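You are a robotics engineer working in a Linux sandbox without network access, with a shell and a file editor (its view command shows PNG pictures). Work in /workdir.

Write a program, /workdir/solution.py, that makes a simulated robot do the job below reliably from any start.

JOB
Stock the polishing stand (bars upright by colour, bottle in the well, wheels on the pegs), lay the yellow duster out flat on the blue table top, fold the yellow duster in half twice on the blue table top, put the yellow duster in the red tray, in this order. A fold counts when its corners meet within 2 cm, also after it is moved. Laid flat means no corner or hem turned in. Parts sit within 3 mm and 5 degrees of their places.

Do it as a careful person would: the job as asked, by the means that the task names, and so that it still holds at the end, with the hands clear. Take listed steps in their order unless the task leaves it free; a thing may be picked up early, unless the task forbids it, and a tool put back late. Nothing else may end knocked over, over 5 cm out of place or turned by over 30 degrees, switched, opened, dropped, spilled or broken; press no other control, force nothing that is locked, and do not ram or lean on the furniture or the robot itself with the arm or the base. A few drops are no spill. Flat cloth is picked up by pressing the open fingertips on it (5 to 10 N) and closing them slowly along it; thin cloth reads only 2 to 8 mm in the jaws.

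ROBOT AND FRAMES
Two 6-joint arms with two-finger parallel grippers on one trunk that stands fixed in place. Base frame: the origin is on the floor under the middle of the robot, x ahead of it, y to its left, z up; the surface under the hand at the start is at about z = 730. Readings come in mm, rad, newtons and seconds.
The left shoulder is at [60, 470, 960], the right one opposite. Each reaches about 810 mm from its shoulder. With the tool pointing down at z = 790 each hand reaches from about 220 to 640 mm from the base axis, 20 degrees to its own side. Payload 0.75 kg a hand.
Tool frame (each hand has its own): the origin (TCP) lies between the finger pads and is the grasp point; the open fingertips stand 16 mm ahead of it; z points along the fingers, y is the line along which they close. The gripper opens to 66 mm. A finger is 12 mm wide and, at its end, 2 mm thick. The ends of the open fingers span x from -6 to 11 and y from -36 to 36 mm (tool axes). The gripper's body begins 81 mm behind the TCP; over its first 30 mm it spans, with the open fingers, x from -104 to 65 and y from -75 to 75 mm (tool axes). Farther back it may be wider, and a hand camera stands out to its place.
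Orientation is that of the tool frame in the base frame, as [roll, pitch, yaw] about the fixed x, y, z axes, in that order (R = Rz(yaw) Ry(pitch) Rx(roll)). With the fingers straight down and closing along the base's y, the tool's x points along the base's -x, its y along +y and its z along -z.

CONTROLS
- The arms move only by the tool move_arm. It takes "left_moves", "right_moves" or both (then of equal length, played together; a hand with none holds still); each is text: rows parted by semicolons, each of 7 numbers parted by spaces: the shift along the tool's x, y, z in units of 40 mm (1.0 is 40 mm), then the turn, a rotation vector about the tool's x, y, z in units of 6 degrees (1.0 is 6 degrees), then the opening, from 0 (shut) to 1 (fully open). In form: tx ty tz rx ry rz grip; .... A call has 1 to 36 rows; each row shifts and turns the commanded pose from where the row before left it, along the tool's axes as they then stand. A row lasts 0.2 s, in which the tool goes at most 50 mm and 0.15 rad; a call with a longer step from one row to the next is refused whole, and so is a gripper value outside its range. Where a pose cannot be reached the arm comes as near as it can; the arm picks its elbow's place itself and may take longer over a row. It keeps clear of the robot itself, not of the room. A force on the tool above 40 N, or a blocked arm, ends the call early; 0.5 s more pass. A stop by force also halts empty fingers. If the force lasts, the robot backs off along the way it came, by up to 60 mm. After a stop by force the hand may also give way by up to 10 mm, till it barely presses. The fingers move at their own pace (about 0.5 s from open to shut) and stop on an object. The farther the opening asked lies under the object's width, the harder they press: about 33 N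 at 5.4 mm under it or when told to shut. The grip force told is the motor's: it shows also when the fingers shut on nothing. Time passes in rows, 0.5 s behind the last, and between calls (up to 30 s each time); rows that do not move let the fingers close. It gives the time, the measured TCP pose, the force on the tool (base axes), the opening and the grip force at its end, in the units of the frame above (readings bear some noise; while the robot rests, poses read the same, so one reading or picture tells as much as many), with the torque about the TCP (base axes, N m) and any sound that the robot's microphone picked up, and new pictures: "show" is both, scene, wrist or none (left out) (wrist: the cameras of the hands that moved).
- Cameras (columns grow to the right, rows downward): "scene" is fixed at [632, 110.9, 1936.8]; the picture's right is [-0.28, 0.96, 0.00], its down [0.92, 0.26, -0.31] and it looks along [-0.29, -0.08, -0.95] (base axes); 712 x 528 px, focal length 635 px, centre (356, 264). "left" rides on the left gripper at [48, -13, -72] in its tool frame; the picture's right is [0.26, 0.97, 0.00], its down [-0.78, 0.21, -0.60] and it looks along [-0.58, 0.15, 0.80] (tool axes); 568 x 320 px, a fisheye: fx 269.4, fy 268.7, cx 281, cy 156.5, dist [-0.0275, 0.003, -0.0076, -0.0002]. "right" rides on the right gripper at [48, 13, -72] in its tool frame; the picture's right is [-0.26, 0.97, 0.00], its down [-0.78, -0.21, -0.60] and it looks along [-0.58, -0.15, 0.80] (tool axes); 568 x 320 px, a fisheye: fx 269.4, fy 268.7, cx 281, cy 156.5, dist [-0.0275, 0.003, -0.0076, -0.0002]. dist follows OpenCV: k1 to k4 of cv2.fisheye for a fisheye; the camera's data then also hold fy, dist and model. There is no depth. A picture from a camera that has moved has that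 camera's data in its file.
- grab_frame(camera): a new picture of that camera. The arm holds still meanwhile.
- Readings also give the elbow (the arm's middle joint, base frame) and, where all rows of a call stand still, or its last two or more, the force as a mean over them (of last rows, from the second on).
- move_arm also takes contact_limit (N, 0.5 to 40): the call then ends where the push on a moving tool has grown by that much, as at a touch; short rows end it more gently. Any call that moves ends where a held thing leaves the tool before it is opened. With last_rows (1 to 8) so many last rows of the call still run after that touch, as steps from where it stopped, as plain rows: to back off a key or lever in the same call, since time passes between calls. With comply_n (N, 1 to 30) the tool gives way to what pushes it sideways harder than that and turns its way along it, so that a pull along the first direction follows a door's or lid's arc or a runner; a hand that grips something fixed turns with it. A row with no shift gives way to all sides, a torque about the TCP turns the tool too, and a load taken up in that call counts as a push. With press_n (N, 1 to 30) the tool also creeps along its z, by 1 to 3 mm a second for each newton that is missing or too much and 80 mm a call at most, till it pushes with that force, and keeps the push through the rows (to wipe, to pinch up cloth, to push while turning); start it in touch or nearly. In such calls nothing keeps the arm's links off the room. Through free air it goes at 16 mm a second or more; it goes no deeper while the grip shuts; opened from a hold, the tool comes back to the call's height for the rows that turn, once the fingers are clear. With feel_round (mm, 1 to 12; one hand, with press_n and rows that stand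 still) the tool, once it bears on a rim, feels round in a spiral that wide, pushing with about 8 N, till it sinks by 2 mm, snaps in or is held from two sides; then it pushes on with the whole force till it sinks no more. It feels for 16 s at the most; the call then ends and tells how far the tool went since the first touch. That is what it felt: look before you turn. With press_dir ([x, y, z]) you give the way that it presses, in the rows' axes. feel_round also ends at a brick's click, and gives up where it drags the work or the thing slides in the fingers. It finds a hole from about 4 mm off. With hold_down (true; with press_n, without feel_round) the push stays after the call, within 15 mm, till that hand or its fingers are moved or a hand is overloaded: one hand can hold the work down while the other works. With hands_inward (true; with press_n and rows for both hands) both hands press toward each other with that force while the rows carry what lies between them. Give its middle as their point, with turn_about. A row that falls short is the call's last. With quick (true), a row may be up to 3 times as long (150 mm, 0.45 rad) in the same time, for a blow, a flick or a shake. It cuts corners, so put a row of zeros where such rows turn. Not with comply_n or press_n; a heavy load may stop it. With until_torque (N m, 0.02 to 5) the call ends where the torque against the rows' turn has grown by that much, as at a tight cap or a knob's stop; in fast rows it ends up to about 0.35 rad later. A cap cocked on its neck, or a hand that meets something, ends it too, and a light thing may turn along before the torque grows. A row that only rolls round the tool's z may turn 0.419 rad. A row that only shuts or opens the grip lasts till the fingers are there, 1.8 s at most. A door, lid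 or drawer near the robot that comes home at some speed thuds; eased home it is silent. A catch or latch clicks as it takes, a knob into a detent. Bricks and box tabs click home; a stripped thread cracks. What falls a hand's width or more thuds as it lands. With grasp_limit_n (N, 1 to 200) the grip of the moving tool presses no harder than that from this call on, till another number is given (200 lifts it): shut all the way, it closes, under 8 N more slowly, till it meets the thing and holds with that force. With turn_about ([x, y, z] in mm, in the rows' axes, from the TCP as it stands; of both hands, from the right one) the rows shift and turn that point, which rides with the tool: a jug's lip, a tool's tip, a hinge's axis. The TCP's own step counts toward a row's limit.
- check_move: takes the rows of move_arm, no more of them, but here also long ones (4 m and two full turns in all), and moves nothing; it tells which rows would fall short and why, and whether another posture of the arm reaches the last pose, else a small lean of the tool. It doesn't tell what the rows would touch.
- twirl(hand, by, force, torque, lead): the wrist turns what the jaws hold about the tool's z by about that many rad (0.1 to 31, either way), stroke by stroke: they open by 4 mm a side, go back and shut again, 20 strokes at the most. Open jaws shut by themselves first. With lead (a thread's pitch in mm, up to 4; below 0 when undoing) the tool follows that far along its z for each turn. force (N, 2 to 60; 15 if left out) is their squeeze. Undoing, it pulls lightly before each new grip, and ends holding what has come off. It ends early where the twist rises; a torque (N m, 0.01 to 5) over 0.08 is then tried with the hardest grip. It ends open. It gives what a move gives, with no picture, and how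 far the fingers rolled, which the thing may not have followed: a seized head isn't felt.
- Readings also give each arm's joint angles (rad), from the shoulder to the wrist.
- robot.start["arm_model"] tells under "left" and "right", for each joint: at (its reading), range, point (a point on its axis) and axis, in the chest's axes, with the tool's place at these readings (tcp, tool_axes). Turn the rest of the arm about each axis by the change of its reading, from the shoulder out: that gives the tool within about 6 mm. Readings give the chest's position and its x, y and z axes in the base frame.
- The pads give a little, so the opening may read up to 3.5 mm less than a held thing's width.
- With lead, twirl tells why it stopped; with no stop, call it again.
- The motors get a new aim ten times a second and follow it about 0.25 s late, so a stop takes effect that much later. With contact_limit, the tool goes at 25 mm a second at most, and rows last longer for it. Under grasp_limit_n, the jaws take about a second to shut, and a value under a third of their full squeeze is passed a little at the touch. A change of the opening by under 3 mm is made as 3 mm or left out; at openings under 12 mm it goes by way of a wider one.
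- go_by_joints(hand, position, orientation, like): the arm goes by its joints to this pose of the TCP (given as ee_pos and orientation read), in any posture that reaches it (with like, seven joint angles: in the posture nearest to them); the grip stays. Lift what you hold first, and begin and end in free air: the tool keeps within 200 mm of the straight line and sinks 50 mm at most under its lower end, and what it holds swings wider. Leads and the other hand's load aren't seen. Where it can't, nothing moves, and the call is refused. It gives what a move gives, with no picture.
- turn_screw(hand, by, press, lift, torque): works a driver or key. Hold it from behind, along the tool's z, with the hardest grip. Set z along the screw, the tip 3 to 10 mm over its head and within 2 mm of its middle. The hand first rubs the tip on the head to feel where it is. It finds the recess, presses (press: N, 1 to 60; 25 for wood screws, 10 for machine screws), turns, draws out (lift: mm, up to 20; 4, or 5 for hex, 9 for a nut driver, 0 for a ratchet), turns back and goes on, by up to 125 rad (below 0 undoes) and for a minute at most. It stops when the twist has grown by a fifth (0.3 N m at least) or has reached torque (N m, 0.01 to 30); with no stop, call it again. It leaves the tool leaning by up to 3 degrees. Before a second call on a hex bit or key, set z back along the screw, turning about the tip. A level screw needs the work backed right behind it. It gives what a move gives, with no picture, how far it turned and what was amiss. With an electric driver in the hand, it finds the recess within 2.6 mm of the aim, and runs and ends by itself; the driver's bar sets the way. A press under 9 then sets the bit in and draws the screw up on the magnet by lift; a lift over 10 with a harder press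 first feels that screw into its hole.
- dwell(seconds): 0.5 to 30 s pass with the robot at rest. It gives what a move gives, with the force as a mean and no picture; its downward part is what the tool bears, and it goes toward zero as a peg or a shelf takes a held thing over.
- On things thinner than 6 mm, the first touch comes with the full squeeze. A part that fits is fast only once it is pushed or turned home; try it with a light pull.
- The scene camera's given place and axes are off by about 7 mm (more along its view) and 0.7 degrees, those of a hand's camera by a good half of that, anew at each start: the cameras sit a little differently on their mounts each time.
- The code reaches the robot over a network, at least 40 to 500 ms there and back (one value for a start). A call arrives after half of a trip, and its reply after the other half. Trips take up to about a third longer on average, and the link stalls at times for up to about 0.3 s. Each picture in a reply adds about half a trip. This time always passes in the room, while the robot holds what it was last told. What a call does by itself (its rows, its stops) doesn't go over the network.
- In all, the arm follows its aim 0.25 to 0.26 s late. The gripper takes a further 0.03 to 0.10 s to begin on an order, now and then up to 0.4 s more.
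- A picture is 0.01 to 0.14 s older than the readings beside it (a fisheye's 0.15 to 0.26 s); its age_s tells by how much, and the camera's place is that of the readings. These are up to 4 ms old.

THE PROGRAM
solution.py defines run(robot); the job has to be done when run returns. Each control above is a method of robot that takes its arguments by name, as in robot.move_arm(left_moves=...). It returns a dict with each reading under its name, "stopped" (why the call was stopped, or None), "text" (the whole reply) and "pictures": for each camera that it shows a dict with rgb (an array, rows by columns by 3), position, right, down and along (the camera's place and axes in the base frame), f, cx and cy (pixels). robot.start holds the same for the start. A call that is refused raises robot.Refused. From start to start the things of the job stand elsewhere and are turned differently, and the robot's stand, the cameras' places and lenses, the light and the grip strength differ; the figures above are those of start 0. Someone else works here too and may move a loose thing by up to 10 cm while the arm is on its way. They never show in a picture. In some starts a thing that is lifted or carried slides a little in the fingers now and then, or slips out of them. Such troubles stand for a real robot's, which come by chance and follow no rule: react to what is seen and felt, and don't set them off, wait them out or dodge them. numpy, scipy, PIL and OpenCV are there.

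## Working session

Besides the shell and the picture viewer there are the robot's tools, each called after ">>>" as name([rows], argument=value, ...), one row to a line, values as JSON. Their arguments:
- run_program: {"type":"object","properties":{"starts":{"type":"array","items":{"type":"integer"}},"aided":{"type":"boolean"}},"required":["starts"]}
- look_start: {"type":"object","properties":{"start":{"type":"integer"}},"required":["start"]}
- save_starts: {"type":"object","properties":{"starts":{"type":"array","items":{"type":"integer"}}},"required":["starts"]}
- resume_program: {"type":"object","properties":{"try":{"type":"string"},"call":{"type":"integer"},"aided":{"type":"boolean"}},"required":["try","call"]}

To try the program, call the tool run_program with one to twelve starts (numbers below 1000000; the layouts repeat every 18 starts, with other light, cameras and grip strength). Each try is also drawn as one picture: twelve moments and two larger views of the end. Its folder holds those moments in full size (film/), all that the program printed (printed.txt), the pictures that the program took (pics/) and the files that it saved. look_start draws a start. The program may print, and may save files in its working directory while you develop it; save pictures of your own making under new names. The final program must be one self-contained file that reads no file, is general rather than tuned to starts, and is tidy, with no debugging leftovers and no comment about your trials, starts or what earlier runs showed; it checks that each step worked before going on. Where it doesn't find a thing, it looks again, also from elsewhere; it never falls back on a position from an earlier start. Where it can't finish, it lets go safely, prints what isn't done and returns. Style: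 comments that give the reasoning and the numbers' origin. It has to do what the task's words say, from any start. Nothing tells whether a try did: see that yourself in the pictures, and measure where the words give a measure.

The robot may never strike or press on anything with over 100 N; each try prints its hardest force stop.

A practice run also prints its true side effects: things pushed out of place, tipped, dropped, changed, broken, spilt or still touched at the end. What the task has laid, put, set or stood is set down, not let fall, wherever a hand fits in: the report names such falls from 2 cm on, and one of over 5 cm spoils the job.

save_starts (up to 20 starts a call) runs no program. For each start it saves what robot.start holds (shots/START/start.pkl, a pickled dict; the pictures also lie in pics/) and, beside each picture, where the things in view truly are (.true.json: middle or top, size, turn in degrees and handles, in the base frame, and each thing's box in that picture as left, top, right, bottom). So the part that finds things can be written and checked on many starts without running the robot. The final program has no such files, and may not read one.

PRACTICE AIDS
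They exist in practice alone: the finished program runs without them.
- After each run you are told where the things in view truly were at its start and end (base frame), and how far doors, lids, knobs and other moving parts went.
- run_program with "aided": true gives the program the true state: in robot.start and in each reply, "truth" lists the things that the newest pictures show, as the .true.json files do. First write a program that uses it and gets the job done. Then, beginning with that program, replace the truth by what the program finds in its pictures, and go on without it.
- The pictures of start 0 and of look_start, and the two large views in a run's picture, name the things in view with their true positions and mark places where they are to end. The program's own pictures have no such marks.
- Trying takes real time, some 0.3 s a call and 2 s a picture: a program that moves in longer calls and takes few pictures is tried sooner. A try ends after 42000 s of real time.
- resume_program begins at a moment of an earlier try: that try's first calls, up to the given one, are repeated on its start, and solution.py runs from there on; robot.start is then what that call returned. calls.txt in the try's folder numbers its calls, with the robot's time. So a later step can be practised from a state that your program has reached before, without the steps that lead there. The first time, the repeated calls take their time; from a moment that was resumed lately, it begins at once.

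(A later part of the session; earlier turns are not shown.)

>>> run_program(starts=[58,59,60,63,64,65,66,67,68,69,71,79], aided=true)

```text
start 58: the program ran to its end; ended at 2874 s after 1012 calls; force stops 0; side effects: none; picture: runs/124_start58/film.png
truly, at the start (base frame, mm): compound bar middle [313.0, -194.0, 766.0], turned -53.0 degrees; compound bar middle [411.0, -243.0, 766.0], turned 65.0 degrees; compound bar middle [345.0, 22.0, 766.0], turned -35.0 degrees; felt wheel middle [321.0, -43.0, 739.0], turned -92.0 degrees; felt wheel middle [394.0, -142.0, 739.0], turned 127.0 degrees; felt wheel middle [308.0, -267.0, 739.0], turned -152.0 degrees; polish bottle middle [435.0, -299.0, 770.0], turned -135.0 degrees; yellow duster middle [404.0, 155.0, 745.0], its own corners [[432.0, 129.0, 731.0], [417.0, 13.0, 736.0], [339.0, 176.0, 763.0], [452.0, 263.0, 731.0]], 30% lying open; blue table top top [493.0, 130.0, 730.0], turned 90.0 degrees; red tray top [450.0, 425.0, 734.0], turned 90.0 degrees
truly, at the end (base frame, mm): compound bar middle [563.0, -92.0, 774.0], turned 90.0 degrees; compound bar middle [562.0, -151.0, 774.0], turned -89.0 degrees; compound bar middle [562.0, -212.0, 774.0], turned -91.0 degrees; felt wheel middle [500.0, -180.0, 747.0], turned -129.0 degrees; felt wheel middle [500.0, -264.0, 747.0], turned 97.0 degrees; felt wheel middle [500.0, -96.0, 747.0], turned -176.0 degrees; polish bottle middle [561.0, -280.0, 778.0], turned -98.0 degrees; yellow duster middle [433.0, 433.0, 742.0], its own corners [[478.0, 378.0, 736.0], [495.0, 398.0, 735.0], [509.0, 375.0, 735.0], [442.0, 337.0, 740.0]], 26% lying open; blue table top top [493.0, 130.0, 730.0], turned 90.0 degrees; red tray top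 [450.0, 425.0, 734.0], turned 90.0 degrees; brown spares box left lid wing middle [332.0, -635.0, 731.0], turned to 0.0 degrees (shut 90.0, open 0.0); brown spares box left back ear middle [322.0, -745.0, 731.0], turned to 0.0 degrees (shut 90.0, open 0.0); white tray middle [192.0, 732.0, 740.0], turned 0.0 degrees; brown spares box lid middle [428.0, -638.0, 731.0], turned to 0.0 degrees (shut 90.0, open 0.0); brown spares box lid flap middle [428.0, -537.0, 731.0], turned to 0.0 degrees (shut 90.0, open 0.0); brown spares box back wall middle [428.0, -745.0, 731.0], turned to -0.0 degrees (shut 90.0, open 0.0)
truly, parts that move: brown spares box left lid wing turns from 90 (shut) to 0 (open) degrees: 0 at the start, 0 to 0 on the way, 0 at the end; brown spares box left back ear turns from 90 (shut) to 0 (open) degrees: 0 at the start, 0 to 0 on the way, 0 at the end; brown spares box lid turns from 90 (shut) to 0 (open) degrees: 0 at the start, 0 to 0 on the way, 0 at the end; brown spares box lid flap turns from 90 (shut) to 0 (open) degrees: 0 at the start, 0 to 0 on the way, 0 at the end; brown spares box back wall turns from 90 (shut) to 0 (open) degrees: -0 at the start, -0 to -0 on the way, -0 at the end; brown spares box right lid wing turns from 90 (shut) to 0 (open) degrees: 0 at the start, 0 to 0 on the way, 0 at the end; brown spares box left side turns from 90 (shut) to 0 (open) degrees: 0 at the start, 0 to 0 on the way, 0 at the end

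start 59: the program ran to its end; ended at 2783 s after 951 calls; force stops 0; side effects: none; picture: runs/124_start59/film.png
truly, at the start (base frame, mm): compound bar middle [318.0, -245.0, 766.0], turned -79.0 degrees; compound bar middle [332.0, -351.0, 766.0], turned 146.0 degrees; compound bar middle [345.0, -90.0, 766.0], turned 83.0 degrees; felt wheel middle [267.0, -38.0, 739.0], turned -105.0 degrees; felt wheel middle [268.0, -180.0, 739.0], turned -95.0 degrees; felt wheel middle [254.0, -360.0, 739.0], turned 106.0 degrees; polish bottle middle [379.0, -293.0, 770.0], turned -7.0 degrees; yellow duster middle [478.0, 50.0, 744.0], its own corners [[484.0, 11.0, 731.0], [457.0, -85.0, 732.0], [430.0, 81.0, 763.0], [550.0, 176.0, 731.0]], 30% lying open; blue table top top [442.0, 30.0, 730.0], turned 90.0 degrees; red tray top [400.0, 325.0, 734.0], turned 90.0 degrees; red tray middle [400.0, 325.0, 742.0], turned -90.0 degrees
truly, at the end (base frame, mm): compound bar middle [513.0, -191.0, 774.0], turned -90.0 degrees; compound bar middle [513.0, -252.0, 774.0], turned -90.0 degrees; compound bar middle [512.0, -311.0, 774.0], turned 89.0 degrees; felt wheel middle [451.0, -280.0, 747.0], turned -89.0 degrees; felt wheel middle [450.0, -196.0, 747.0], turned -76.0 degrees; felt wheel middle [450.0, -364.0, 747.0], turned -103.0 degrees; polish bottle middle [511.0, -381.0, 778.0], turned 25.0 degrees; yellow duster middle [483.0, 83.0, 743.0], its own corners [[557.0, 169.0, 731.0], [416.0, 119.0, 737.0], [414.0, -63.0, 744.0], [369.0, 84.0, 737.0]], 38% lying open; blue table top top [442.0, 30.0, 730.0], turned 90.0 degrees; red tray top [399.0, 326.0, 734.0], turned 90.0 degrees; brown spares box left lid wing middle [282.0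, -735.0, 731.0], turned to 0.0 degrees (shut 90.0, open 0.0); brown spares box lid flap middle [378.0, -636.0, 731.0], turned to 0.0 degrees (shut 90.0, open 0.0); white tray middle [142.0, 632.0, 740.0], turned 0.0 degrees; brown spares box lid middle [378.0, -738.0, 731.0], turned to 0.0 degrees (shut 90.0, open 0.0); brown spares box left back ear middle [272.0, -845.0, 731.0], turned to 0.0 degrees (shut 90.0, open 0.0); brown spares box back wall middle [378.0, -845.0, 731.0], turned to -0.0 degrees (shut 90.0, open 0.0)
truly, parts that move: brown spares box left lid wing turns from 90 (shut) to 0 (open) degrees: 0 at the start, 0 to 0 on the way, 0 at the end; brown spares box lid flap turns from 90 (shut) to 0 (open) degrees: 0 at the start, 0 to 0 on the way, 0 at the end; brown spares box lid turns from 90 (shut) to 0 (open) degrees: 0 at the start, 0 to 0 on the way, 0 at the end; brown spares box left back ear turns from 90 (shut) to 0 (open) degrees: 0 at the start, 0 to 0 on the way, 0 at the end; brown spares box right lid wing turns from 90 (shut) to 0 (open) degrees: 0 at the start, 0 to 0 on the way, 0 at the end; brown spares box back wall turns from 90 (shut) to 0 (open) degrees: -0 at the start, -0 to -0 on the way, -0 at the end; brown spares box right back ear turns from 90 (shut) to 0 (open) degrees: 0 at the start, 0 to 0 on the way, 0 at the end

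start 60: the program ran to its end; ended at 2592 s after 875 calls; force stops 0; side effects: none; picture: runs/124_start60/film.png
truly, at the start (base frame, mm): compound bar middle [270.0, -117.0, 766.0], turned 112.0 degrees; compound bar middle [383.0, -219.0, 766.0], turned -3.0 degrees; compound bar middle [321.0, 54.0, 766.0], turned -34.0 degrees; felt wheel middle [253.0, 27.0, 739.0], turned -88.0 degrees; felt wheel middle [255.0, -198.0, 739.0], turned 69.0 degrees; felt wheel middle [274.0, -278.0, 739.0], turned 18.0 degrees; polish bottle middle [344.0, -304.0, 770.0], turned 123.0 degrees; yellow duster middle [466.0, 169.0, 747.0], its own corners [[489.0, 138.0, 731.0], [419.0, 59.0, 762.0], [417.0, 203.0, 785.0], [535.0, 276.0, 731.0]], 24% lying open; blue table top top [442.0, 130.0, 730.0], turned 90.0 degrees; red tray top [400.0, 425.0, 734.0], turned 90.0 degrees; red tray middle [400.0, 425.0, 742.0], turned -90.0 degrees
truly, at the end (base frame, mm): compound bar middle [512.0, -92.0, 774.0], turned 90.0 degrees; compound bar middle [512.0, -153.0, 774.0], turned 90.0 degrees; compound bar middle [512.0, -212.0, 774.0], turned 90.0 degrees; felt wheel middle [450.0, -180.0, 747.0], turned -75.0 degrees; felt wheel middle [450.0, -96.0, 747.0], turned 82.0 degrees; felt wheel middle [450.0, -264.0, 747.0], turned 18.0 degrees; polish bottle middle [511.0, -280.0, 778.0], turned 158.0 degrees; yellow duster middle [402.0, 118.0, 734.0], its own corners [[519.0, 266.0, 735.0], [276.0, 242.0, 740.0], [271.0, -38.0, 731.0], [423.0, 37.0, 739.0]], 83% lying open; blue table top top [442.0, 130.0, 730.0], turned 90.0 degrees; red tray top [400.0, 425.0, 734.0], turned 90.0 degrees; brown spares box left lid wing middle [282.0, -635.0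, 731.0], turned to 0.0 degrees (shut 90.0, open 0.0); brown spares box lid middle [378.0, -638.0, 731.0], turned to 0.0 degrees (shut 90.0, open 0.0); brown spares box left back ear middle [272.0, -745.0, 731.0], turned to 0.0 degrees (shut 90.0, open 0.0); brown spares box lid flap middle [378.0, -537.0, 731.0], turned to 0.0 degrees (shut 90.0, open 0.0); brown spares box back wall middle [378.0, -745.0, 731.0], turned to -0.0 degrees (shut 90.0, open 0.0); white tray middle [142.0, 732.0, 740.0], turned 0.0 degrees
truly, parts that move: brown spares box left lid wing turns from 90 (shut) to 0 (open) degrees: 0 at the start, 0 to 0 on the way, 0 at the end; brown spares box lid turns from 90 (shut) to 0 (open) degrees: 0 at the start, 0 to 0 on the way, 0 at the end; brown spares box left back ear turns from 90 (shut) to 0 (open) degrees: 0 at the start, 0 to 0 on the way, 0 at the end; brown spares box lid flap turns from 90 (shut) to 0 (open) degrees: 0 at the start, 0 to 0 on the way, 0 at the end; brown spares box back wall turns from 90 (shut) to 0 (open) degrees: -0 at the start, -0 to -0 on the way, -0 at the end; brown spares box right lid wing turns from 90 (shut) to 0 (open) degrees: 0 at the start, 0 to 0 on the way, 0 at the end; brown spares box right back ear turns from 90 (shut) to 0 (open) degrees: 0 at the start, 0 to 0 on the way, 0 at the end

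start 63: the program ran to its end; ended at 2850 s after 943 calls; force stops 0; side effects: none; picture: runs/124_start63/film.png
truly, at the start (base frame, mm): compound bar middle [372.0, -271.0, 766.0], turned 15.0 degrees; compound bar middle [363.0, -360.0, 766.0], turned -35.0 degrees; compound bar middle [322.0, -59.0, 766.0], turned -48.0 degrees; felt wheel middle [277.0, -144.0, 739.0], turned 109.0 degrees; felt wheel middle [260.0, -286.0, 739.0], turned 177.0 degrees; felt wheel middle [280.0, -378.0, 739.0], turned -36.0 degrees; polish bottle middle [404.0, -430.0, 770.0], turned -168.0 degrees; yellow duster middle [470.0, 35.0, 748.0], its own corners [[487.0, 1.0, 731.0], [444.0, -106.0, 731.0], [395.0, 50.0, 757.0], [547.0, 127.0, 731.0]], 32% lying open; blue table top top [442.0, 30.0, 730.0], turned 90.0 degrees; red tray top [400.0, 325.0, 734.0], turned 90.0 degrees; red tray middle [400.0, 325.0, 742.0], turned -90.0 degrees
truly, at the end (base frame, mm): compound bar middle [512.0, -192.0, 774.0], turned 90.0 degrees; compound bar middle [512.0, -252.0, 774.0], turned 90.0 degrees; compound bar middle [513.0, -311.0, 774.0], turned -90.0 degrees; felt wheel middle [450.0, -279.0, 747.0], turned 118.0 degrees; felt wheel middle [451.0, -364.0, 747.0], turned -35.0 degrees; felt wheel middle [450.0, -196.0, 747.0], turned -37.0 degrees; polish bottle middle [511.0, -380.0, 778.0], turned -116.0 degrees; yellow duster middle [348.0, 83.0, 741.0], its own corners [[398.0, 4.0, 742.0], [385.0, 58.0, 731.0], [404.0, 19.0, 750.0], [394.0, -2.0, 742.0]], 24% lying open; blue table top top [442.0, 30.0, 730.0], turned 90.0 degrees; red tray top [400.0, 325.0, 734.0], turned 90.0 degrees; brown spares box lid flap middle [378.0, -636.0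, 731.0], turned to 0.0 degrees (shut 90.0, open 0.0); brown spares box left lid wing middle [282.0, -735.0, 731.0], turned to 0.0 degrees (shut 90.0, open 0.0); white tray middle [142.0, 632.0, 740.0], turned 0.0 degrees; brown spares box lid middle [378.0, -738.0, 731.0], turned to 0.0 degrees (shut 90.0, open 0.0); clothes brush middle [152.0, 820.0, 778.0], turned 14.0 degrees; folded blue shorts middle [180.0, 845.0, 754.0], turned 1.0 degrees
truly, parts that move: brown spares box left lid wing turns from 90 (shut) to 0 (open) degrees: 0 at the start, 0 to 0 on the way, 0 at the end; brown spares box lid flap turns from 90 (shut) to 0 (open) degrees: 0 at the start, 0 to 0 on the way, 0 at the end; brown spares box lid turns from 90 (shut) to 0 (open) degrees: 0 at the start, 0 to 0 on the way, 0 at the end; brown spares box left back ear turns from 90 (shut) to 0 (open) degrees: 0 at the start, 0 to 0 on the way, 0 at the end; brown spares box right lid wing turns from 90 (shut) to 0 (open) degrees: 0 at the start, 0 to 0 on the way, 0 at the end; brown spares box back wall turns from 90 (shut) to 0 (open) degrees: -0 at the start, -0 to -0 on the way, -0 at the end; brown spares box right back ear turns from 90 (shut) to 0 (open) degrees: 0 at the start, 0 to 0 on the way, 0 at the end

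start 64: the program ran to its end; ended at 2772 s after 939 calls; force stops 0; side effects: none; picture: runs/124_start64/film.png
truly, at the start (base frame, mm): compound bar middle [349.0, -170.0, 766.0], turned 67.0 degrees; compound bar middle [390.0, -274.0, 766.0], turned -53.0 degrees; compound bar middle [391.0, -39.0, 766.0], turned -106.0 degrees; felt wheel middle [259.0, -108.0, 739.0], turned 2.0 degrees; felt wheel middle [256.0, -188.0, 739.0], turned 94.0 degrees; felt wheel middle [317.0, -275.0, 739.0], turned 72.0 degrees; polish bottle middle [299.0, -360.0, 770.0], turned -42.0 degrees; yellow duster middle [465.0, 96.0, 748.0], its own corners [[476.0, 79.0, 731.0], [472.0, -24.0, 731.0], [410.0, 76.0, 790.0], [486.0, 240.0, 731.0]], 27% lying open; blue table top top [442.0, 80.0, 730.0], turned 90.0 degrees; red tray top [400.0, 375.0, 734.0], turned 90.0 degrees
truly, at the end (base frame, mm): compound bar middle [512.0, -142.0, 774.0], turned 90.0 degrees; compound bar middle [512.0, -202.0, 774.0], turned 90.0 degrees; compound bar middle [512.0, -263.0, 774.0], turned -90.0 degrees; felt wheel middle [450.0, -314.0, 747.0], turned 150.0 degrees; felt wheel middle [450.0, -230.0, 747.0], turned 105.0 degrees; felt wheel middle [450.0, -146.0, 747.0], turned 43.0 degrees; polish bottle middle [511.0, -329.0, 778.0], turned -23.0 degrees; yellow duster middle [397.0, 374.0, 740.0], its own corners [[452.0, 299.0, 736.0], [461.0, 327.0, 759.0], [469.0, 295.0, 748.0], [439.0, 288.0, 735.0]], 29% lying open; blue table top top [442.0, 80.0, 730.0], turned 90.0 degrees; red tray top [400.0, 375.0, 734.0], turned 90.0 degrees; brown spares box left lid wing middle [282.0, -685.0, 731.0], turned to 0.0 degrees (shut 90.0, open 0.0);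 brown spares box lid flap middle [378.0, -587.0, 731.0], turned to 0.0 degrees (shut 90.0, open 0.0); brown spares box lid middle [378.0, -688.0, 731.0], turned to 0.0 degrees (shut 90.0, open 0.0); white tray middle [142.0, 682.0, 740.0], turned 0.0 degrees; brown spares box left back ear middle [272.0, -795.0, 731.0], turned to 0.0 degrees (shut 90.0, open 0.0); brown spares box back wall middle [378.0, -795.0, 731.0], turned to -0.0 degrees (shut 90.0, open 0.0)
truly, parts that move: brown spares box left lid wing turns from 90 (shut) to 0 (open) degrees: 0 at the start, 0 to 0 on the way, 0 at the end; brown spares box lid flap turns from 90 (shut) to 0 (open) degrees: 0 at the start, 0 to 0 on the way, 0 at the end; brown spares box lid turns from 90 (shut) to 0 (open) degrees: 0 at the start, 0 to 0 on the way, 0 at the end; brown spares box left back ear turns from 90 (shut) to 0 (open) degrees: 0 at the start, 0 to 0 on the way, 0 at the end; brown spares box back wall turns from 90 (shut) to 0 (open) degrees: -0 at the start, -0 to -0 on the way, -0 at the end; brown spares box right lid wing turns from 90 (shut) to 0 (open) degrees: 0 at the start, 0 to 0 on the way, 0 at the end; brown spares box right back ear turns from 90 (shut) to 0 (open) degrees: 0 at the start, 0 to 0 on the way, 0 at the end

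start 65: the program ran to its end; ended at 2626 s after 971 calls; force stops 0; side effects: none; picture: runs/124_start65/film.png
truly, at the start (base frame, mm): compound bar middle [374.0, -143.0, 766.0], turned 156.0 degrees; compound bar middle [361.0, -228.0, 766.0], turned 18.0 degrees; compound bar middle [430.0, 13.0, 766.0], turned -6.0 degrees; felt wheel middle [282.0, 23.0, 739.0], turned -19.0 degrees; felt wheel middle [260.0, -155.0, 739.0], turned -120.0 degrees; felt wheel middle [264.0, -259.0, 739.0], turned 150.0 degrees; polish bottle middle [434.0, -336.0, 770.0], turned -125.0 degrees; yellow duster middle [459.0, 154.0, 748.0], its own corners [[475.0, 131.0, 731.0], [453.0, 34.0, 754.0], [429.0, 177.0, 804.0], [534.0, 258.0, 731.0]], 31% lying open; blue table top top [442.0, 130.0, 730.0], turned 90.0 degrees; red tray top [400.0, 425.0, 734.0], turned 90.0 degrees; red tray middle [400.0, 425.0, 742.0], turned -90.0 degrees
truly, at the end (base frame, mm): compound bar middle [512.0, -92.0, 774.0], turned 90.0 degrees; compound bar middle [513.0, -152.0, 774.0], turned 90.0 degrees; compound bar middle [511.0, -213.0, 774.0], turned 90.0 degrees; felt wheel middle [450.0, -179.0, 747.0], turned -89.0 degrees; felt wheel middle [450.0, -264.0, 747.0], turned 26.0 degrees; felt wheel middle [450.0, -96.0, 747.0], turned 155.0 degrees; polish bottle middle [510.0, -280.0, 778.0], turned -106.0 degrees; yellow duster middle [498.0, 233.0, 739.0], its own corners [[554.0, 144.0, 744.0], [533.0, 182.0, 731.0], [556.0, 237.0, 731.0], [554.0, 159.0, 739.0]], 26% lying open; blue table top top [442.0, 130.0, 730.0], turned 90.0 degrees; red tray top [400.0, 425.0, 734.0], turned 90.0 degrees; brown spares box left lid wing middle [282.0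, -635.0, 731.0], turned to 0.0 degrees (shut 90.0, open 0.0); brown spares box lid middle [378.0, -638.0, 731.0], turned to 0.0 degrees (shut 90.0, open 0.0); brown spares box left back ear middle [272.0, -745.0, 731.0], turned to 0.0 degrees (shut 90.0, open 0.0); brown spares box lid flap middle [378.0, -537.0, 731.0], turned to 0.0 degrees (shut 90.0, open 0.0); brown spares box back wall middle [378.0, -745.0, 731.0], turned to -0.0 degrees (shut 90.0, open 0.0); white tray middle [142.0, 732.0, 740.0], turned 0.0 degrees
truly, parts that move: brown spares box left lid wing turns from 90 (shut) to 0 (open) degrees: 0 at the start, 0 to 0 on the way, 0 at the end; brown spares box left back ear turns from 90 (shut) to 0 (open) degrees: 0 at the start, 0 to 0 on the way, 0 at the end; brown spares box lid turns from 90 (shut) to 0 (open) degrees: 0 at the start, 0 to 0 on the way, 0 at the end; brown spares box lid flap turns from 90 (shut) to 0 (open) degrees: 0 at the start, 0 to 0 on the way, 0 at the end; brown spares box back wall turns from 90 (shut) to 0 (open) degrees: -0 at the start, -0 to -0 on the way, -0 at the end; brown spares box right lid wing turns from 90 (shut) to 0 (open) degrees: 0 at the start, 0 to 0 on the way, 0 at the end

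start 66: the program ran to its end; ended at 2715 s after 966 calls; force stops 0; side effects: none; picture: runs/124_start66/film.png
truly, at the start (base frame, mm): compound bar middle [317.0, -146.0, 766.0], turned -97.0 degrees; compound bar middle [318.0, -277.0, 766.0], turned -119.0 degrees; compound bar middle [337.0, -82.0, 766.0], turned 106.0 degrees; felt wheel middle [254.0, -140.0, 739.0], turned -4.0 degrees; felt wheel middle [236.0, -265.0, 739.0], turned 100.0 degrees; felt wheel middle [296.0, -342.0, 739.0], turned 86.0 degrees; polish bottle middle [274.0, -411.0, 770.0], turned 124.0 degrees; yellow duster middle [437.0, 41.0, 744.0], its own corners [[463.0, 10.0, 731.0], [443.0, -96.0, 733.0], [366.0, 31.0, 746.0], [494.0, 161.0, 731.0]], 28% lying open; blue table top top [393.0, 30.0, 730.0], turned 90.0 degrees; red tray top [350.0, 325.0, 734.0], turned 90.0 degrees; red tray middle [350.0, 325.0, 742.0], turned -90.0 degrees
truly, at the end (base frame, mm): compound bar middle [463.0, -192.0, 774.0], turned -90.0 degrees; compound bar middle [463.0, -251.0, 774.0], turned -90.0 degrees; compound bar middle [463.0, -311.0, 774.0], turned 90.0 degrees; felt wheel middle [400.0, -280.0, 747.0], turned -9.0 degrees; felt wheel middle [399.0, -196.0, 747.0], turned -104.0 degrees; felt wheel middle [400.0, -364.0, 747.0], turned 68.0 degrees; polish bottle middle [460.0, -381.0, 778.0], turned 156.0 degrees; yellow duster middle [430.0, 35.0, 733.0], its own corners [[287.0, -90.0, 731.0], [574.0, -105.0, 734.0], [573.0, 183.0, 738.0], [310.0, 169.0, 731.0]], 95% lying open; blue table top top [393.0, 30.0, 730.0], turned 90.0 degrees; red tray top [350.0, 330.0, 734.0], turned 90.0 degrees; brown spares box lid flap middle [328.0,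 -637.0, 731.0], turned to 0.0 degrees (shut 90.0, open 0.0); brown spares box left lid wing middle [232.0, -735.0, 731.0], turned to 0.0 degrees (shut 90.0, open 0.0); brown spares box lid middle [328.0, -738.0, 731.0], turned to 0.0 degrees (shut 90.0, open 0.0); brown spares box right lid wing middle [424.0, -735.0, 731.0], turned to 0.0 degrees (shut 90.0, open 0.0); brown spares box back wall middle [328.0, -845.0, 731.0], turned to -0.0 degrees (shut 90.0, open 0.0); brown spares box left back ear middle [222.0, -845.0, 731.0], turned to 0.0 degrees (shut 90.0, open 0.0)
truly, parts that move: brown spares box lid flap turns from 90 (shut) to 0 (open) degrees: 0 at the start, 0 to 0 on the way, 0 at the end; brown spares box left lid wing turns from 90 (shut) to 0 (open) degrees: 0 at the start, 0 to 0 on the way, 0 at the end; brown spares box lid turns from 90 (shut) to 0 (open) degrees: 0 at the start, 0 to 0 on the way, 0 at the end; brown spares box right lid wing turns from 90 (shut) to 0 (open) degrees: 0 at the start, 0 to 0 on the way, 0 at the end; brown spares box back wall turns from 90 (shut) to 0 (open) degrees: -0 at the start, -0 to -0 on the way, -0 at the end; brown spares box right back ear turns from 90 (shut) to 0 (open) degrees: 0 at the start, 0 to 0 on the way, 0 at the end; brown spares box right side turns from 90 (shut) to 0 (open) degrees: 0 at the start, 0 to 0 on the way, 0 at the end; brown spares box left back ear turns from 90 (shut) to 0 (open) degrees: 0 at the start, 0 to 0 on the way, 0 at the end

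start 67: the program ran to its end; ended at 2595 s after 934 calls; force stops 0; side effects: none; picture: runs/124_start67/film.png
truly, at the start (base frame, mm): compound bar middle [331.0, -152.0, 766.0], turned -89.0 degrees; compound bar middle [346.0, -207.0, 766.0], turned 66.0 degrees; compound bar middle [370.0, -64.0, 766.0], turned -139.0 degrees; felt wheel middle [334.0, 11.0, 739.0], turned -6.0 degrees; felt wheel middle [254.0, -54.0, 739.0], turned 64.0 degrees; felt wheel middle [299.0, -312.0, 739.0], turned -128.0 degrees; polish bottle middle [408.0, -325.0, 770.0], turned 42.0 degrees; yellow duster middle [420.0, 159.0, 748.0], its own corners [[432.0, 133.0, 731.0], [394.0, 35.0, 732.0], [372.0, 189.0, 760.0], [495.0, 254.0, 731.0]], 32% lying open; blue table top top [442.0, 130.0, 730.0], turned 90.0 degrees; red tray top [400.0, 425.0, 734.0], turned 90.0 degrees; red tray middle [400.0, 425.0, 742.0], turned -90.0 degrees
truly, at the end (base frame, mm): compound bar middle [513.0, -93.0, 774.0], turned -90.0 degrees; compound bar middle [513.0, -151.0, 774.0], turned 89.0 degrees; compound bar middle [511.0, -213.0, 774.0], turned -90.0 degrees; felt wheel middle [450.0, -179.0, 747.0], turned -57.0 degrees; felt wheel middle [450.0, -96.0, 747.0], turned -95.0 degrees; felt wheel middle [450.0, -264.0, 747.0], turned -141.0 degrees; polish bottle middle [511.0, -280.0, 778.0], turned 94.0 degrees; yellow duster middle [437.0, 127.0, 737.0], its own corners [[564.0, 292.0, 756.0], [329.0, 160.0, 739.0], [440.0, -9.0, 739.0], [482.0, 63.0, 739.0]], 41% lying open; blue table top top [442.0, 130.0, 730.0], turned 90.0 degrees; red tray top [400.0, 425.0, 734.0], turned 90.0 degrees; brown spares box left lid wing middle [282.0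, -635.0, 731.0], turned to 0.0 degrees (shut 90.0, open 0.0); brown spares box lid middle [378.0, -638.0, 731.0], turned to 0.0 degrees (shut 90.0, open 0.0); brown spares box left back ear middle [272.0, -745.0, 731.0], turned to 0.0 degrees (shut 90.0, open 0.0); brown spares box lid flap middle [378.0, -537.0, 731.0], turned to 0.0 degrees (shut 90.0, open 0.0); brown spares box back wall middle [378.0, -745.0, 731.0], turned to -0.0 degrees (shut 90.0, open 0.0); white tray middle [142.0, 732.0, 740.0], turned 0.0 degrees
truly, parts that move: brown spares box left lid wing turns from 90 (shut) to 0 (open) degrees: 0 at the start, 0 to 0 on the way, 0 at the end; brown spares box lid turns from 90 (shut) to 0 (open) degrees: 0 at the start, 0 to 0 on the way, 0 at the end; brown spares box left back ear turns from 90 (shut) to 0 (open) degrees: 0 at the start, 0 to 0 on the way, 0 at the end; brown spares box lid flap turns from 90 (shut) to 0 (open) degrees: 0 at the start, 0 to 0 on the way, 0 at the end; brown spares box back wall turns from 90 (shut) to 0 (open) degrees: -0 at the start, -0 to -0 on the way, -0 at the end; brown spares box right lid wing turns from 90 (shut) to 0 (open) degrees: 0 at the start, 0 to 0 on the way, 0 at the end; brown spares box right back ear turns from 90 (shut) to 0 (open) degrees: 0 at the start, 0 to 0 on the way, 0 at the end

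start 68: the program ran to its end; ended at 2670 s after 961 calls; force stops 0; side effects: none; picture: runs/124_start68/film.png
truly, at the start (base frame, mm): compound bar middle [445.0, 32.0, 766.0], turned 137.0 degrees; compound bar middle [444.0, -128.0, 766.0], turned -6.0 degrees; compound bar middle [417.0, -54.0, 766.0], turned -107.0 degrees; felt wheel middle [330.0, 157.0, 739.0], turned -156.0 degrees; felt wheel middle [351.0, -107.0, 739.0], turned -137.0 degrees; felt wheel middle [327.0, -242.0, 739.0], turned 165.0 degrees; polish bottle middle [398.0, -195.0, 770.0], turned 3.0 degrees; yellow duster middle [512.0, 187.0, 750.0], its own corners [[528.0, 154.0, 734.0], [502.0, 55.0, 733.0], [471.0, 214.0, 771.0], [568.0, 287.0, 731.0]], 30% lying open; blue table top top [493.0, 180.0, 730.0], turned 90.0 degrees; red tray top [450.0, 475.0, 734.0], turned 90.0 degrees; red tray middle [450.0, 475.0, 742.0], turned -90.0 degrees
truly, at the end (base frame, mm): compound bar middle [562.0, -42.0, 774.0], turned 91.0 degrees; compound bar middle [562.0, -102.0, 774.0], turned 91.0 degrees; compound bar middle [562.0, -162.0, 774.0], turned -88.0 degrees; felt wheel middle [500.0, -47.0, 747.0], turned 164.0 degrees; felt wheel middle [500.0, -214.0, 747.0], turned -178.0 degrees; felt wheel middle [500.0, -130.0, 747.0], turned 142.0 degrees; polish bottle middle [561.0, -230.0, 778.0], turned 9.0 degrees; yellow duster middle [355.0, 209.0, 745.0], its own corners [[393.0, 160.0, 731.0], [404.0, 161.0, 745.0], [389.0, 99.0, 740.0], [363.0, 259.0, 732.0]], 26% lying open; blue table top top [493.0, 180.0, 730.0], turned 90.0 degrees; red tray top [450.0, 475.0, 734.0], turned 90.0 degrees; brown spares box left lid wing middle [332.0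, -585.0, 731.0], turned to 0.0 degrees (shut 90.0, open 0.0); brown spares box left back ear middle [322.0, -695.0, 731.0], turned to 0.0 degrees (shut 90.0, open 0.0); brown spares box lid middle [428.0, -588.0, 731.0], turned to 0.0 degrees (shut 90.0, open 0.0); brown spares box back wall middle [428.0, -695.0, 731.0], turned to -0.0 degrees (shut 90.0, open 0.0); white tray middle [192.0, 782.0, 740.0], turned 0.0 degrees; brown spares box left side middle [321.0, -807.0, 731.0], turned to 0.0 degrees (shut 90.0, open 0.0)
truly, parts that move: brown spares box left back ear turns from 90 (shut) to 0 (open) degrees: 0 at the start, 0 to 0 on the way, 0 at the end; brown spares box left lid wing turns from 90 (shut) to 0 (open) degrees: 0 at the start, 0 to 0 on the way, 0 at the end; brown spares box lid turns from 90 (shut) to 0 (open) degrees: 0 at the start, 0 to 0 on the way, 0 at the end; brown spares box back wall turns from 90 (shut) to 0 (open) degrees: -0 at the start, -0 to -0 on the way, -0 at the end; brown spares box left side turns from 90 (shut) to 0 (open) degrees: 0 at the start, 0 to 0 on the way, 0 at the end; brown spares box lid flap turns from 90 (shut) to 0 (open) degrees: 0 at the start, 0 to 0 on the way, 0 at the end; brown spares box right lid wing turns from 90 (shut) to 0 (open) degrees: 0 at the start, 0 to 0 on the way, 0 at the end

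start 69: the program ran to its end; ended at 2713 s after 997 calls; force stops 0; side effects: none; picture: runs/124_start69/film.png
truly, at the start (base frame, mm): compound bar middle [278.0, -211.0, 766.0], turned -1.0 degrees; compound bar middle [360.0, -339.0, 766.0], turned -139.0 degrees; compound bar middle [455.0, -104.0, 766.0], turned 71.0 degrees; felt wheel middle [338.0, -164.0, 739.0], turned -2.0 degrees; felt wheel middle [256.0, -295.0, 739.0], turned 87.0 degrees; felt wheel middle [259.0, -405.0, 739.0], turned 161.0 degrees; polish bottle middle [374.0, -437.0, 770.0], turned 135.0 degrees; yellow duster middle [432.0, 44.0, 746.0], its own corners [[447.0, 15.0, 731.0], [398.0, -89.0, 746.0], [387.0, 67.0, 766.0], [510.0, 132.0, 731.0]], 31% lying open; blue table top top [442.0, 30.0, 730.0], turned 90.0 degrees; red tray top [400.0, 325.0, 734.0], turned 90.0 degrees; red tray middle [400.0, 325.0, 742.0], turned -90.0 degrees
truly, at the end (base frame, mm): compound bar middle [513.0, -193.0, 774.0], turned -90.0 degrees; compound bar middle [512.0, -252.0, 774.0], turned -89.0 degrees; compound bar middle [512.0, -312.0, 774.0], turned 91.0 degrees; felt wheel middle [450.0, -196.0, 747.0], turned -41.0 degrees; felt wheel middle [450.0, -364.0, 747.0], turned -127.0 degrees; felt wheel middle [450.0, -280.0, 747.0], turned 151.0 degrees; polish bottle middle [510.0, -381.0, 778.0], turned 150.0 degrees; yellow duster middle [406.0, 47.0, 733.0], its own corners [[544.0, 196.0, 731.0], [533.0, -84.0, 752.0], [308.0, -95.0, 731.0], [267.0, 171.0, 744.0]], 92% lying open; blue table top top [442.0, 30.0, 730.0], turned 90.0 degrees; red tray top [400.0, 325.0, 734.0], turned 90.0 degrees; brown spares box left lid wing middle [282.0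, -735.0, 731.0], turned to 0.0 degrees (shut 90.0, open 0.0); brown spares box lid flap middle [378.0, -637.0, 731.0], turned to 0.0 degrees (shut 90.0, open 0.0); brown spares box lid middle [378.0, -738.0, 731.0], turned to 0.0 degrees (shut 90.0, open 0.0); white tray middle [142.0, 632.0, 740.0], turned 0.0 degrees; brown spares box left back ear middle [272.0, -845.0, 731.0], turned to 0.0 degrees (shut 90.0, open 0.0); folded blue shorts middle [180.0, 844.0, 754.0], turned 1.0 degrees
truly, parts that move: brown spares box left lid wing turns from 90 (shut) to 0 (open) degrees: 0 at the start, 0 to 0 on the way, 0 at the end; brown spares box lid flap turns from 90 (shut) to 0 (open) degrees: 0 at the start, 0 to 0 on the way, 0 at the end; brown spares box lid turns from 90 (shut) to 0 (open) degrees: 0 at the start, 0 to 0 on the way, 0 at the end; brown spares box right lid wing turns from 90 (shut) to 0 (open) degrees: 0 at the start, 0 to 0 on the way, 0 at the end; brown spares box right back ear turns from 90 (shut) to 0 (open) degrees: 0 at the start, 0 to 0 on the way, 0 at the end; brown spares box left back ear turns from 90 (shut) to 0 (open) degrees: 0 at the start, 0 to 0 on the way, 0 at the end; brown spares box back wall turns from 90 (shut) to 0 (open) degrees: -0 at the start, -0 to -0 on the way, -0 at the end

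start 71: the program ran to its end; ended at 2919 s after 1062 calls; force stops 3, the hardest at 41 N; side effects: none; picture: runs/124_start71/film.png
truly, at the start (base frame, mm): compound bar middle [407.0, -51.0, 766.0], turned -80.0 degrees; compound bar middle [421.0, -119.0, 766.0], turned -76.0 degrees; compound bar middle [377.0, 6.0, 766.0], turned -104.0 degrees; felt wheel middle [392.0, 130.0, 739.0], turned 67.0 degrees; felt wheel middle [311.0, -42.0, 739.0], turned -116.0 degrees; felt wheel middle [343.0, -187.0, 739.0], turned 129.0 degrees; polish bottle middle [435.0, -209.0, 770.0], turned -18.0 degrees; yellow duster middle [508.0, 230.0, 747.0], its own corners [[535.0, 212.0, 731.0], [530.0, 92.0, 731.0], [436.0, 221.0, 767.0], [556.0, 346.0, 731.0]], 30% lying open; blue table top top [493.0, 230.0, 730.0], turned 90.0 degrees; red tray top [450.0, 525.0, 734.0], turned 90.0 degrees; red tray middle [450.0, 525.0, 742.0], turned -90.0 degrees
truly, at the end (base frame, mm): compound bar middle [563.0, 8.0, 774.0], turned -91.0 degrees; compound bar middle [562.0, -51.0, 774.0], turned -90.0 degrees; compound bar middle [562.0, -112.0, 774.0], turned -89.0 degrees; felt wheel middle [499.0, -80.0, 747.0], turned 91.0 degrees; felt wheel middle [501.0, -164.0, 747.0], turned -165.0 degrees; felt wheel middle [499.0, 4.0, 747.0], turned -72.0 degrees; polish bottle middle [560.0, -179.0, 778.0], turned -6.0 degrees; yellow duster middle [429.0, 192.0, 736.0], its own corners [[288.0, 87.0, 731.0], [432.0, 149.0, 736.0], [557.0, 231.0, 733.0], [550.0, 89.0, 738.0]], 57% lying open; blue table top top [493.0, 230.0, 730.0], turned 90.0 degrees; red tray top [452.0, 532.0, 734.0], turned 90.0 degrees; brown spares box left back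 ear middle [322.0, -645.0, 731.0], turned to 0.0 degrees (shut 90.0, open 0.0); brown spares box left lid wing middle [332.0, -535.0, 731.0], turned to 0.0 degrees (shut 90.0, open 0.0); brown spares box left side middle [321.0, -757.0, 731.0], turned to 0.0 degrees (shut 90.0, open 0.0); brown spares box back wall middle [428.0, -645.0, 731.0], turned to -0.0 degrees (shut 90.0, open 0.0); brown spares box lid middle [428.0, -538.0, 731.0], turned to 0.0 degrees (shut 90.0, open 0.0); brown spares box middle [428.0, -757.0, 731.0], turned 0.0 degrees
truly, parts that move: brown spares box left back ear turns from 90 (shut) to 0 (open) degrees: 0 at the start, 0 to 0 on the way, 0 at the end; brown spares box left lid wing turns from 90 (shut) to 0 (open) degrees: 0 at the start, 0 to 0 on the way, 0 at the end; brown spares box left side turns from 90 (shut) to 0 (open) degrees: 0 at the start, 0 to 0 on the way, 0 at the end; brown spares box back wall turns from 90 (shut) to 0 (open) degrees: -0 at the start, -0 to -0 on the way, -0 at the end; brown spares box lid turns from 90 (shut) to 0 (open) degrees: 0 at the start, 0 to 0 on the way, 0 at the end; brown spares box lid flap turns from 90 (shut) to 0 (open) degrees: 0 at the start, 0 to 0 on the way, 0 at the end; brown spares box right lid wing turns from 90 (shut) to 0 (open) degrees: 0 at the start, 0 to 0 on the way, 0 at the end

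start 79: the program ran to its end; ended at 2647 s after 988 calls; force stops 0; side effects: none; picture: runs/124_start79/film.png
truly, at the start (base frame, mm): compound bar middle [200.0, -67.0, 766.0], turned -53.0 degrees; compound bar middle [324.0, -287.0, 766.0], turned -116.0 degrees; compound bar middle [327.0, -80.0, 766.0], turned -99.0 degrees; felt wheel middle [246.0, 30.0, 739.0], turned -53.0 degrees; felt wheel middle [318.0, -196.0, 739.0], turned 88.0 degrees; felt wheel middle [236.0, -333.0, 739.0], turned 119.0 degrees; polish bottle middle [335.0, -372.0, 770.0], turned 44.0 degrees; yellow duster middle [428.0, 96.0, 746.0], its own corners [[445.0, 62.0, 731.0], [417.0, -46.0, 733.0], [407.0, 166.0, 766.0], [493.0, 189.0, 731.0]], 31% lying open; blue table top top [393.0, 80.0, 730.0], turned 90.0 degrees; red tray top [350.0, 375.0, 734.0], turned 90.0 degrees; brown spares box lid flap middle [328.0, -587.0, 731.0], turned to 0.0 degrees (shut 90.0, open 0.0); brown spares box right lid wing middle [424.0, -685.0, 731.0], turned to 0.0 degrees (shut 90.0, open 0.0); brown spares box lid middle [328.0, -688.0, 731.0], turned to 0.0 degrees (shut 90.0, open 0.0); red tray middle [350.0, 375.0, 742.0], turned -90.0 degrees; brown spares box left lid wing middle [232.0, -685.0, 731.0], turned to 0.0 degrees (shut 90.0, open 0.0); brown spares box right back ear middle [434.0, -795.0, 731.0], turned to 0.0 degrees (shut 90.0, open 0.0)
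truly, at the end (base frame, mm): compound bar middle [462.0, -142.0, 774.0], turned 89.0 degrees; compound bar middle [462.0, -202.0, 774.0], turned -89.0 degrees; compound bar middle [462.0, -263.0, 774.0], turned -90.0 degrees; felt wheel middle [400.0, -230.0, 747.0], turned -50.0 degrees; felt wheel middle [400.0, -314.0, 747.0], turned 60.0 degrees; felt wheel middle [400.0, -145.0, 747.0], turned -101.0 degrees; polish bottle middle [460.0, -329.0, 778.0], turned 74.0 degrees; yellow duster middle [351.0, 386.0, 741.0], its own corners [[411.0, 311.0, 753.0], [418.0, 325.0, 761.0], [428.0, 322.0, 735.0], [403.0, 311.0, 738.0]], 26% lying open; blue table top top [393.0, 80.0, 730.0], turned 90.0 degrees; red tray top [350.0, 376.0, 734.0], turned 90.0 degrees; brown spares box left lid wing middle [232.0, -685.0, 731.0], turned to 0.0 degrees (shut 90.0, open 0.0); brown spares box lid flap middle [328.0, -587.0, 731.0], turned to 0.0 degrees (shut 90.0, open 0.0); brown spares box lid middle [328.0, -688.0, 731.0], turned to 0.0 degrees (shut 90.0, open 0.0); brown spares box right lid wing middle [424.0, -685.0, 731.0], turned to 0.0 degrees (shut 90.0, open 0.0); brown spares box back wall middle [328.0, -795.0, 731.0], turned to -0.0 degrees (shut 90.0, open 0.0); brown spares box left back ear middle [222.0, -795.0, 731.0], turned to 0.0 degrees (shut 90.0, open 0.0)
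truly, parts that move: brown spares box lid flap turns from 90 (shut) to 0 (open) degrees: 0 at the start, 0 to 0 on the way, 0 at the end; brown spares box right lid wing turns from 90 (shut) to 0 (open) degrees: 0 at the start, 0 to 0 on the way, 0 at the end; brown spares box lid turns from 90 (shut) to 0 (open) degrees: 0 at the start, 0 to 0 on the way, 0 at the end; brown spares box left lid wing turns from 90 (shut) to 0 (open) degrees: 0 at the start, 0 to 0 on the way, 0 at the end; brown spares box right back ear turns from 90 (shut) to 0 (open) degrees: 0 at the start, 0 to 0 on the way, 0 at the end; brown spares box left back ear turns from 90 (shut) to 0 (open) degrees: 0 at the start, 0 to 0 on the way, 0 at the end; brown spares box back wall turns from 90 (shut) to 0 (open) degrees: -0 at the start, -0 to -0 on the way, -0 at the end
```

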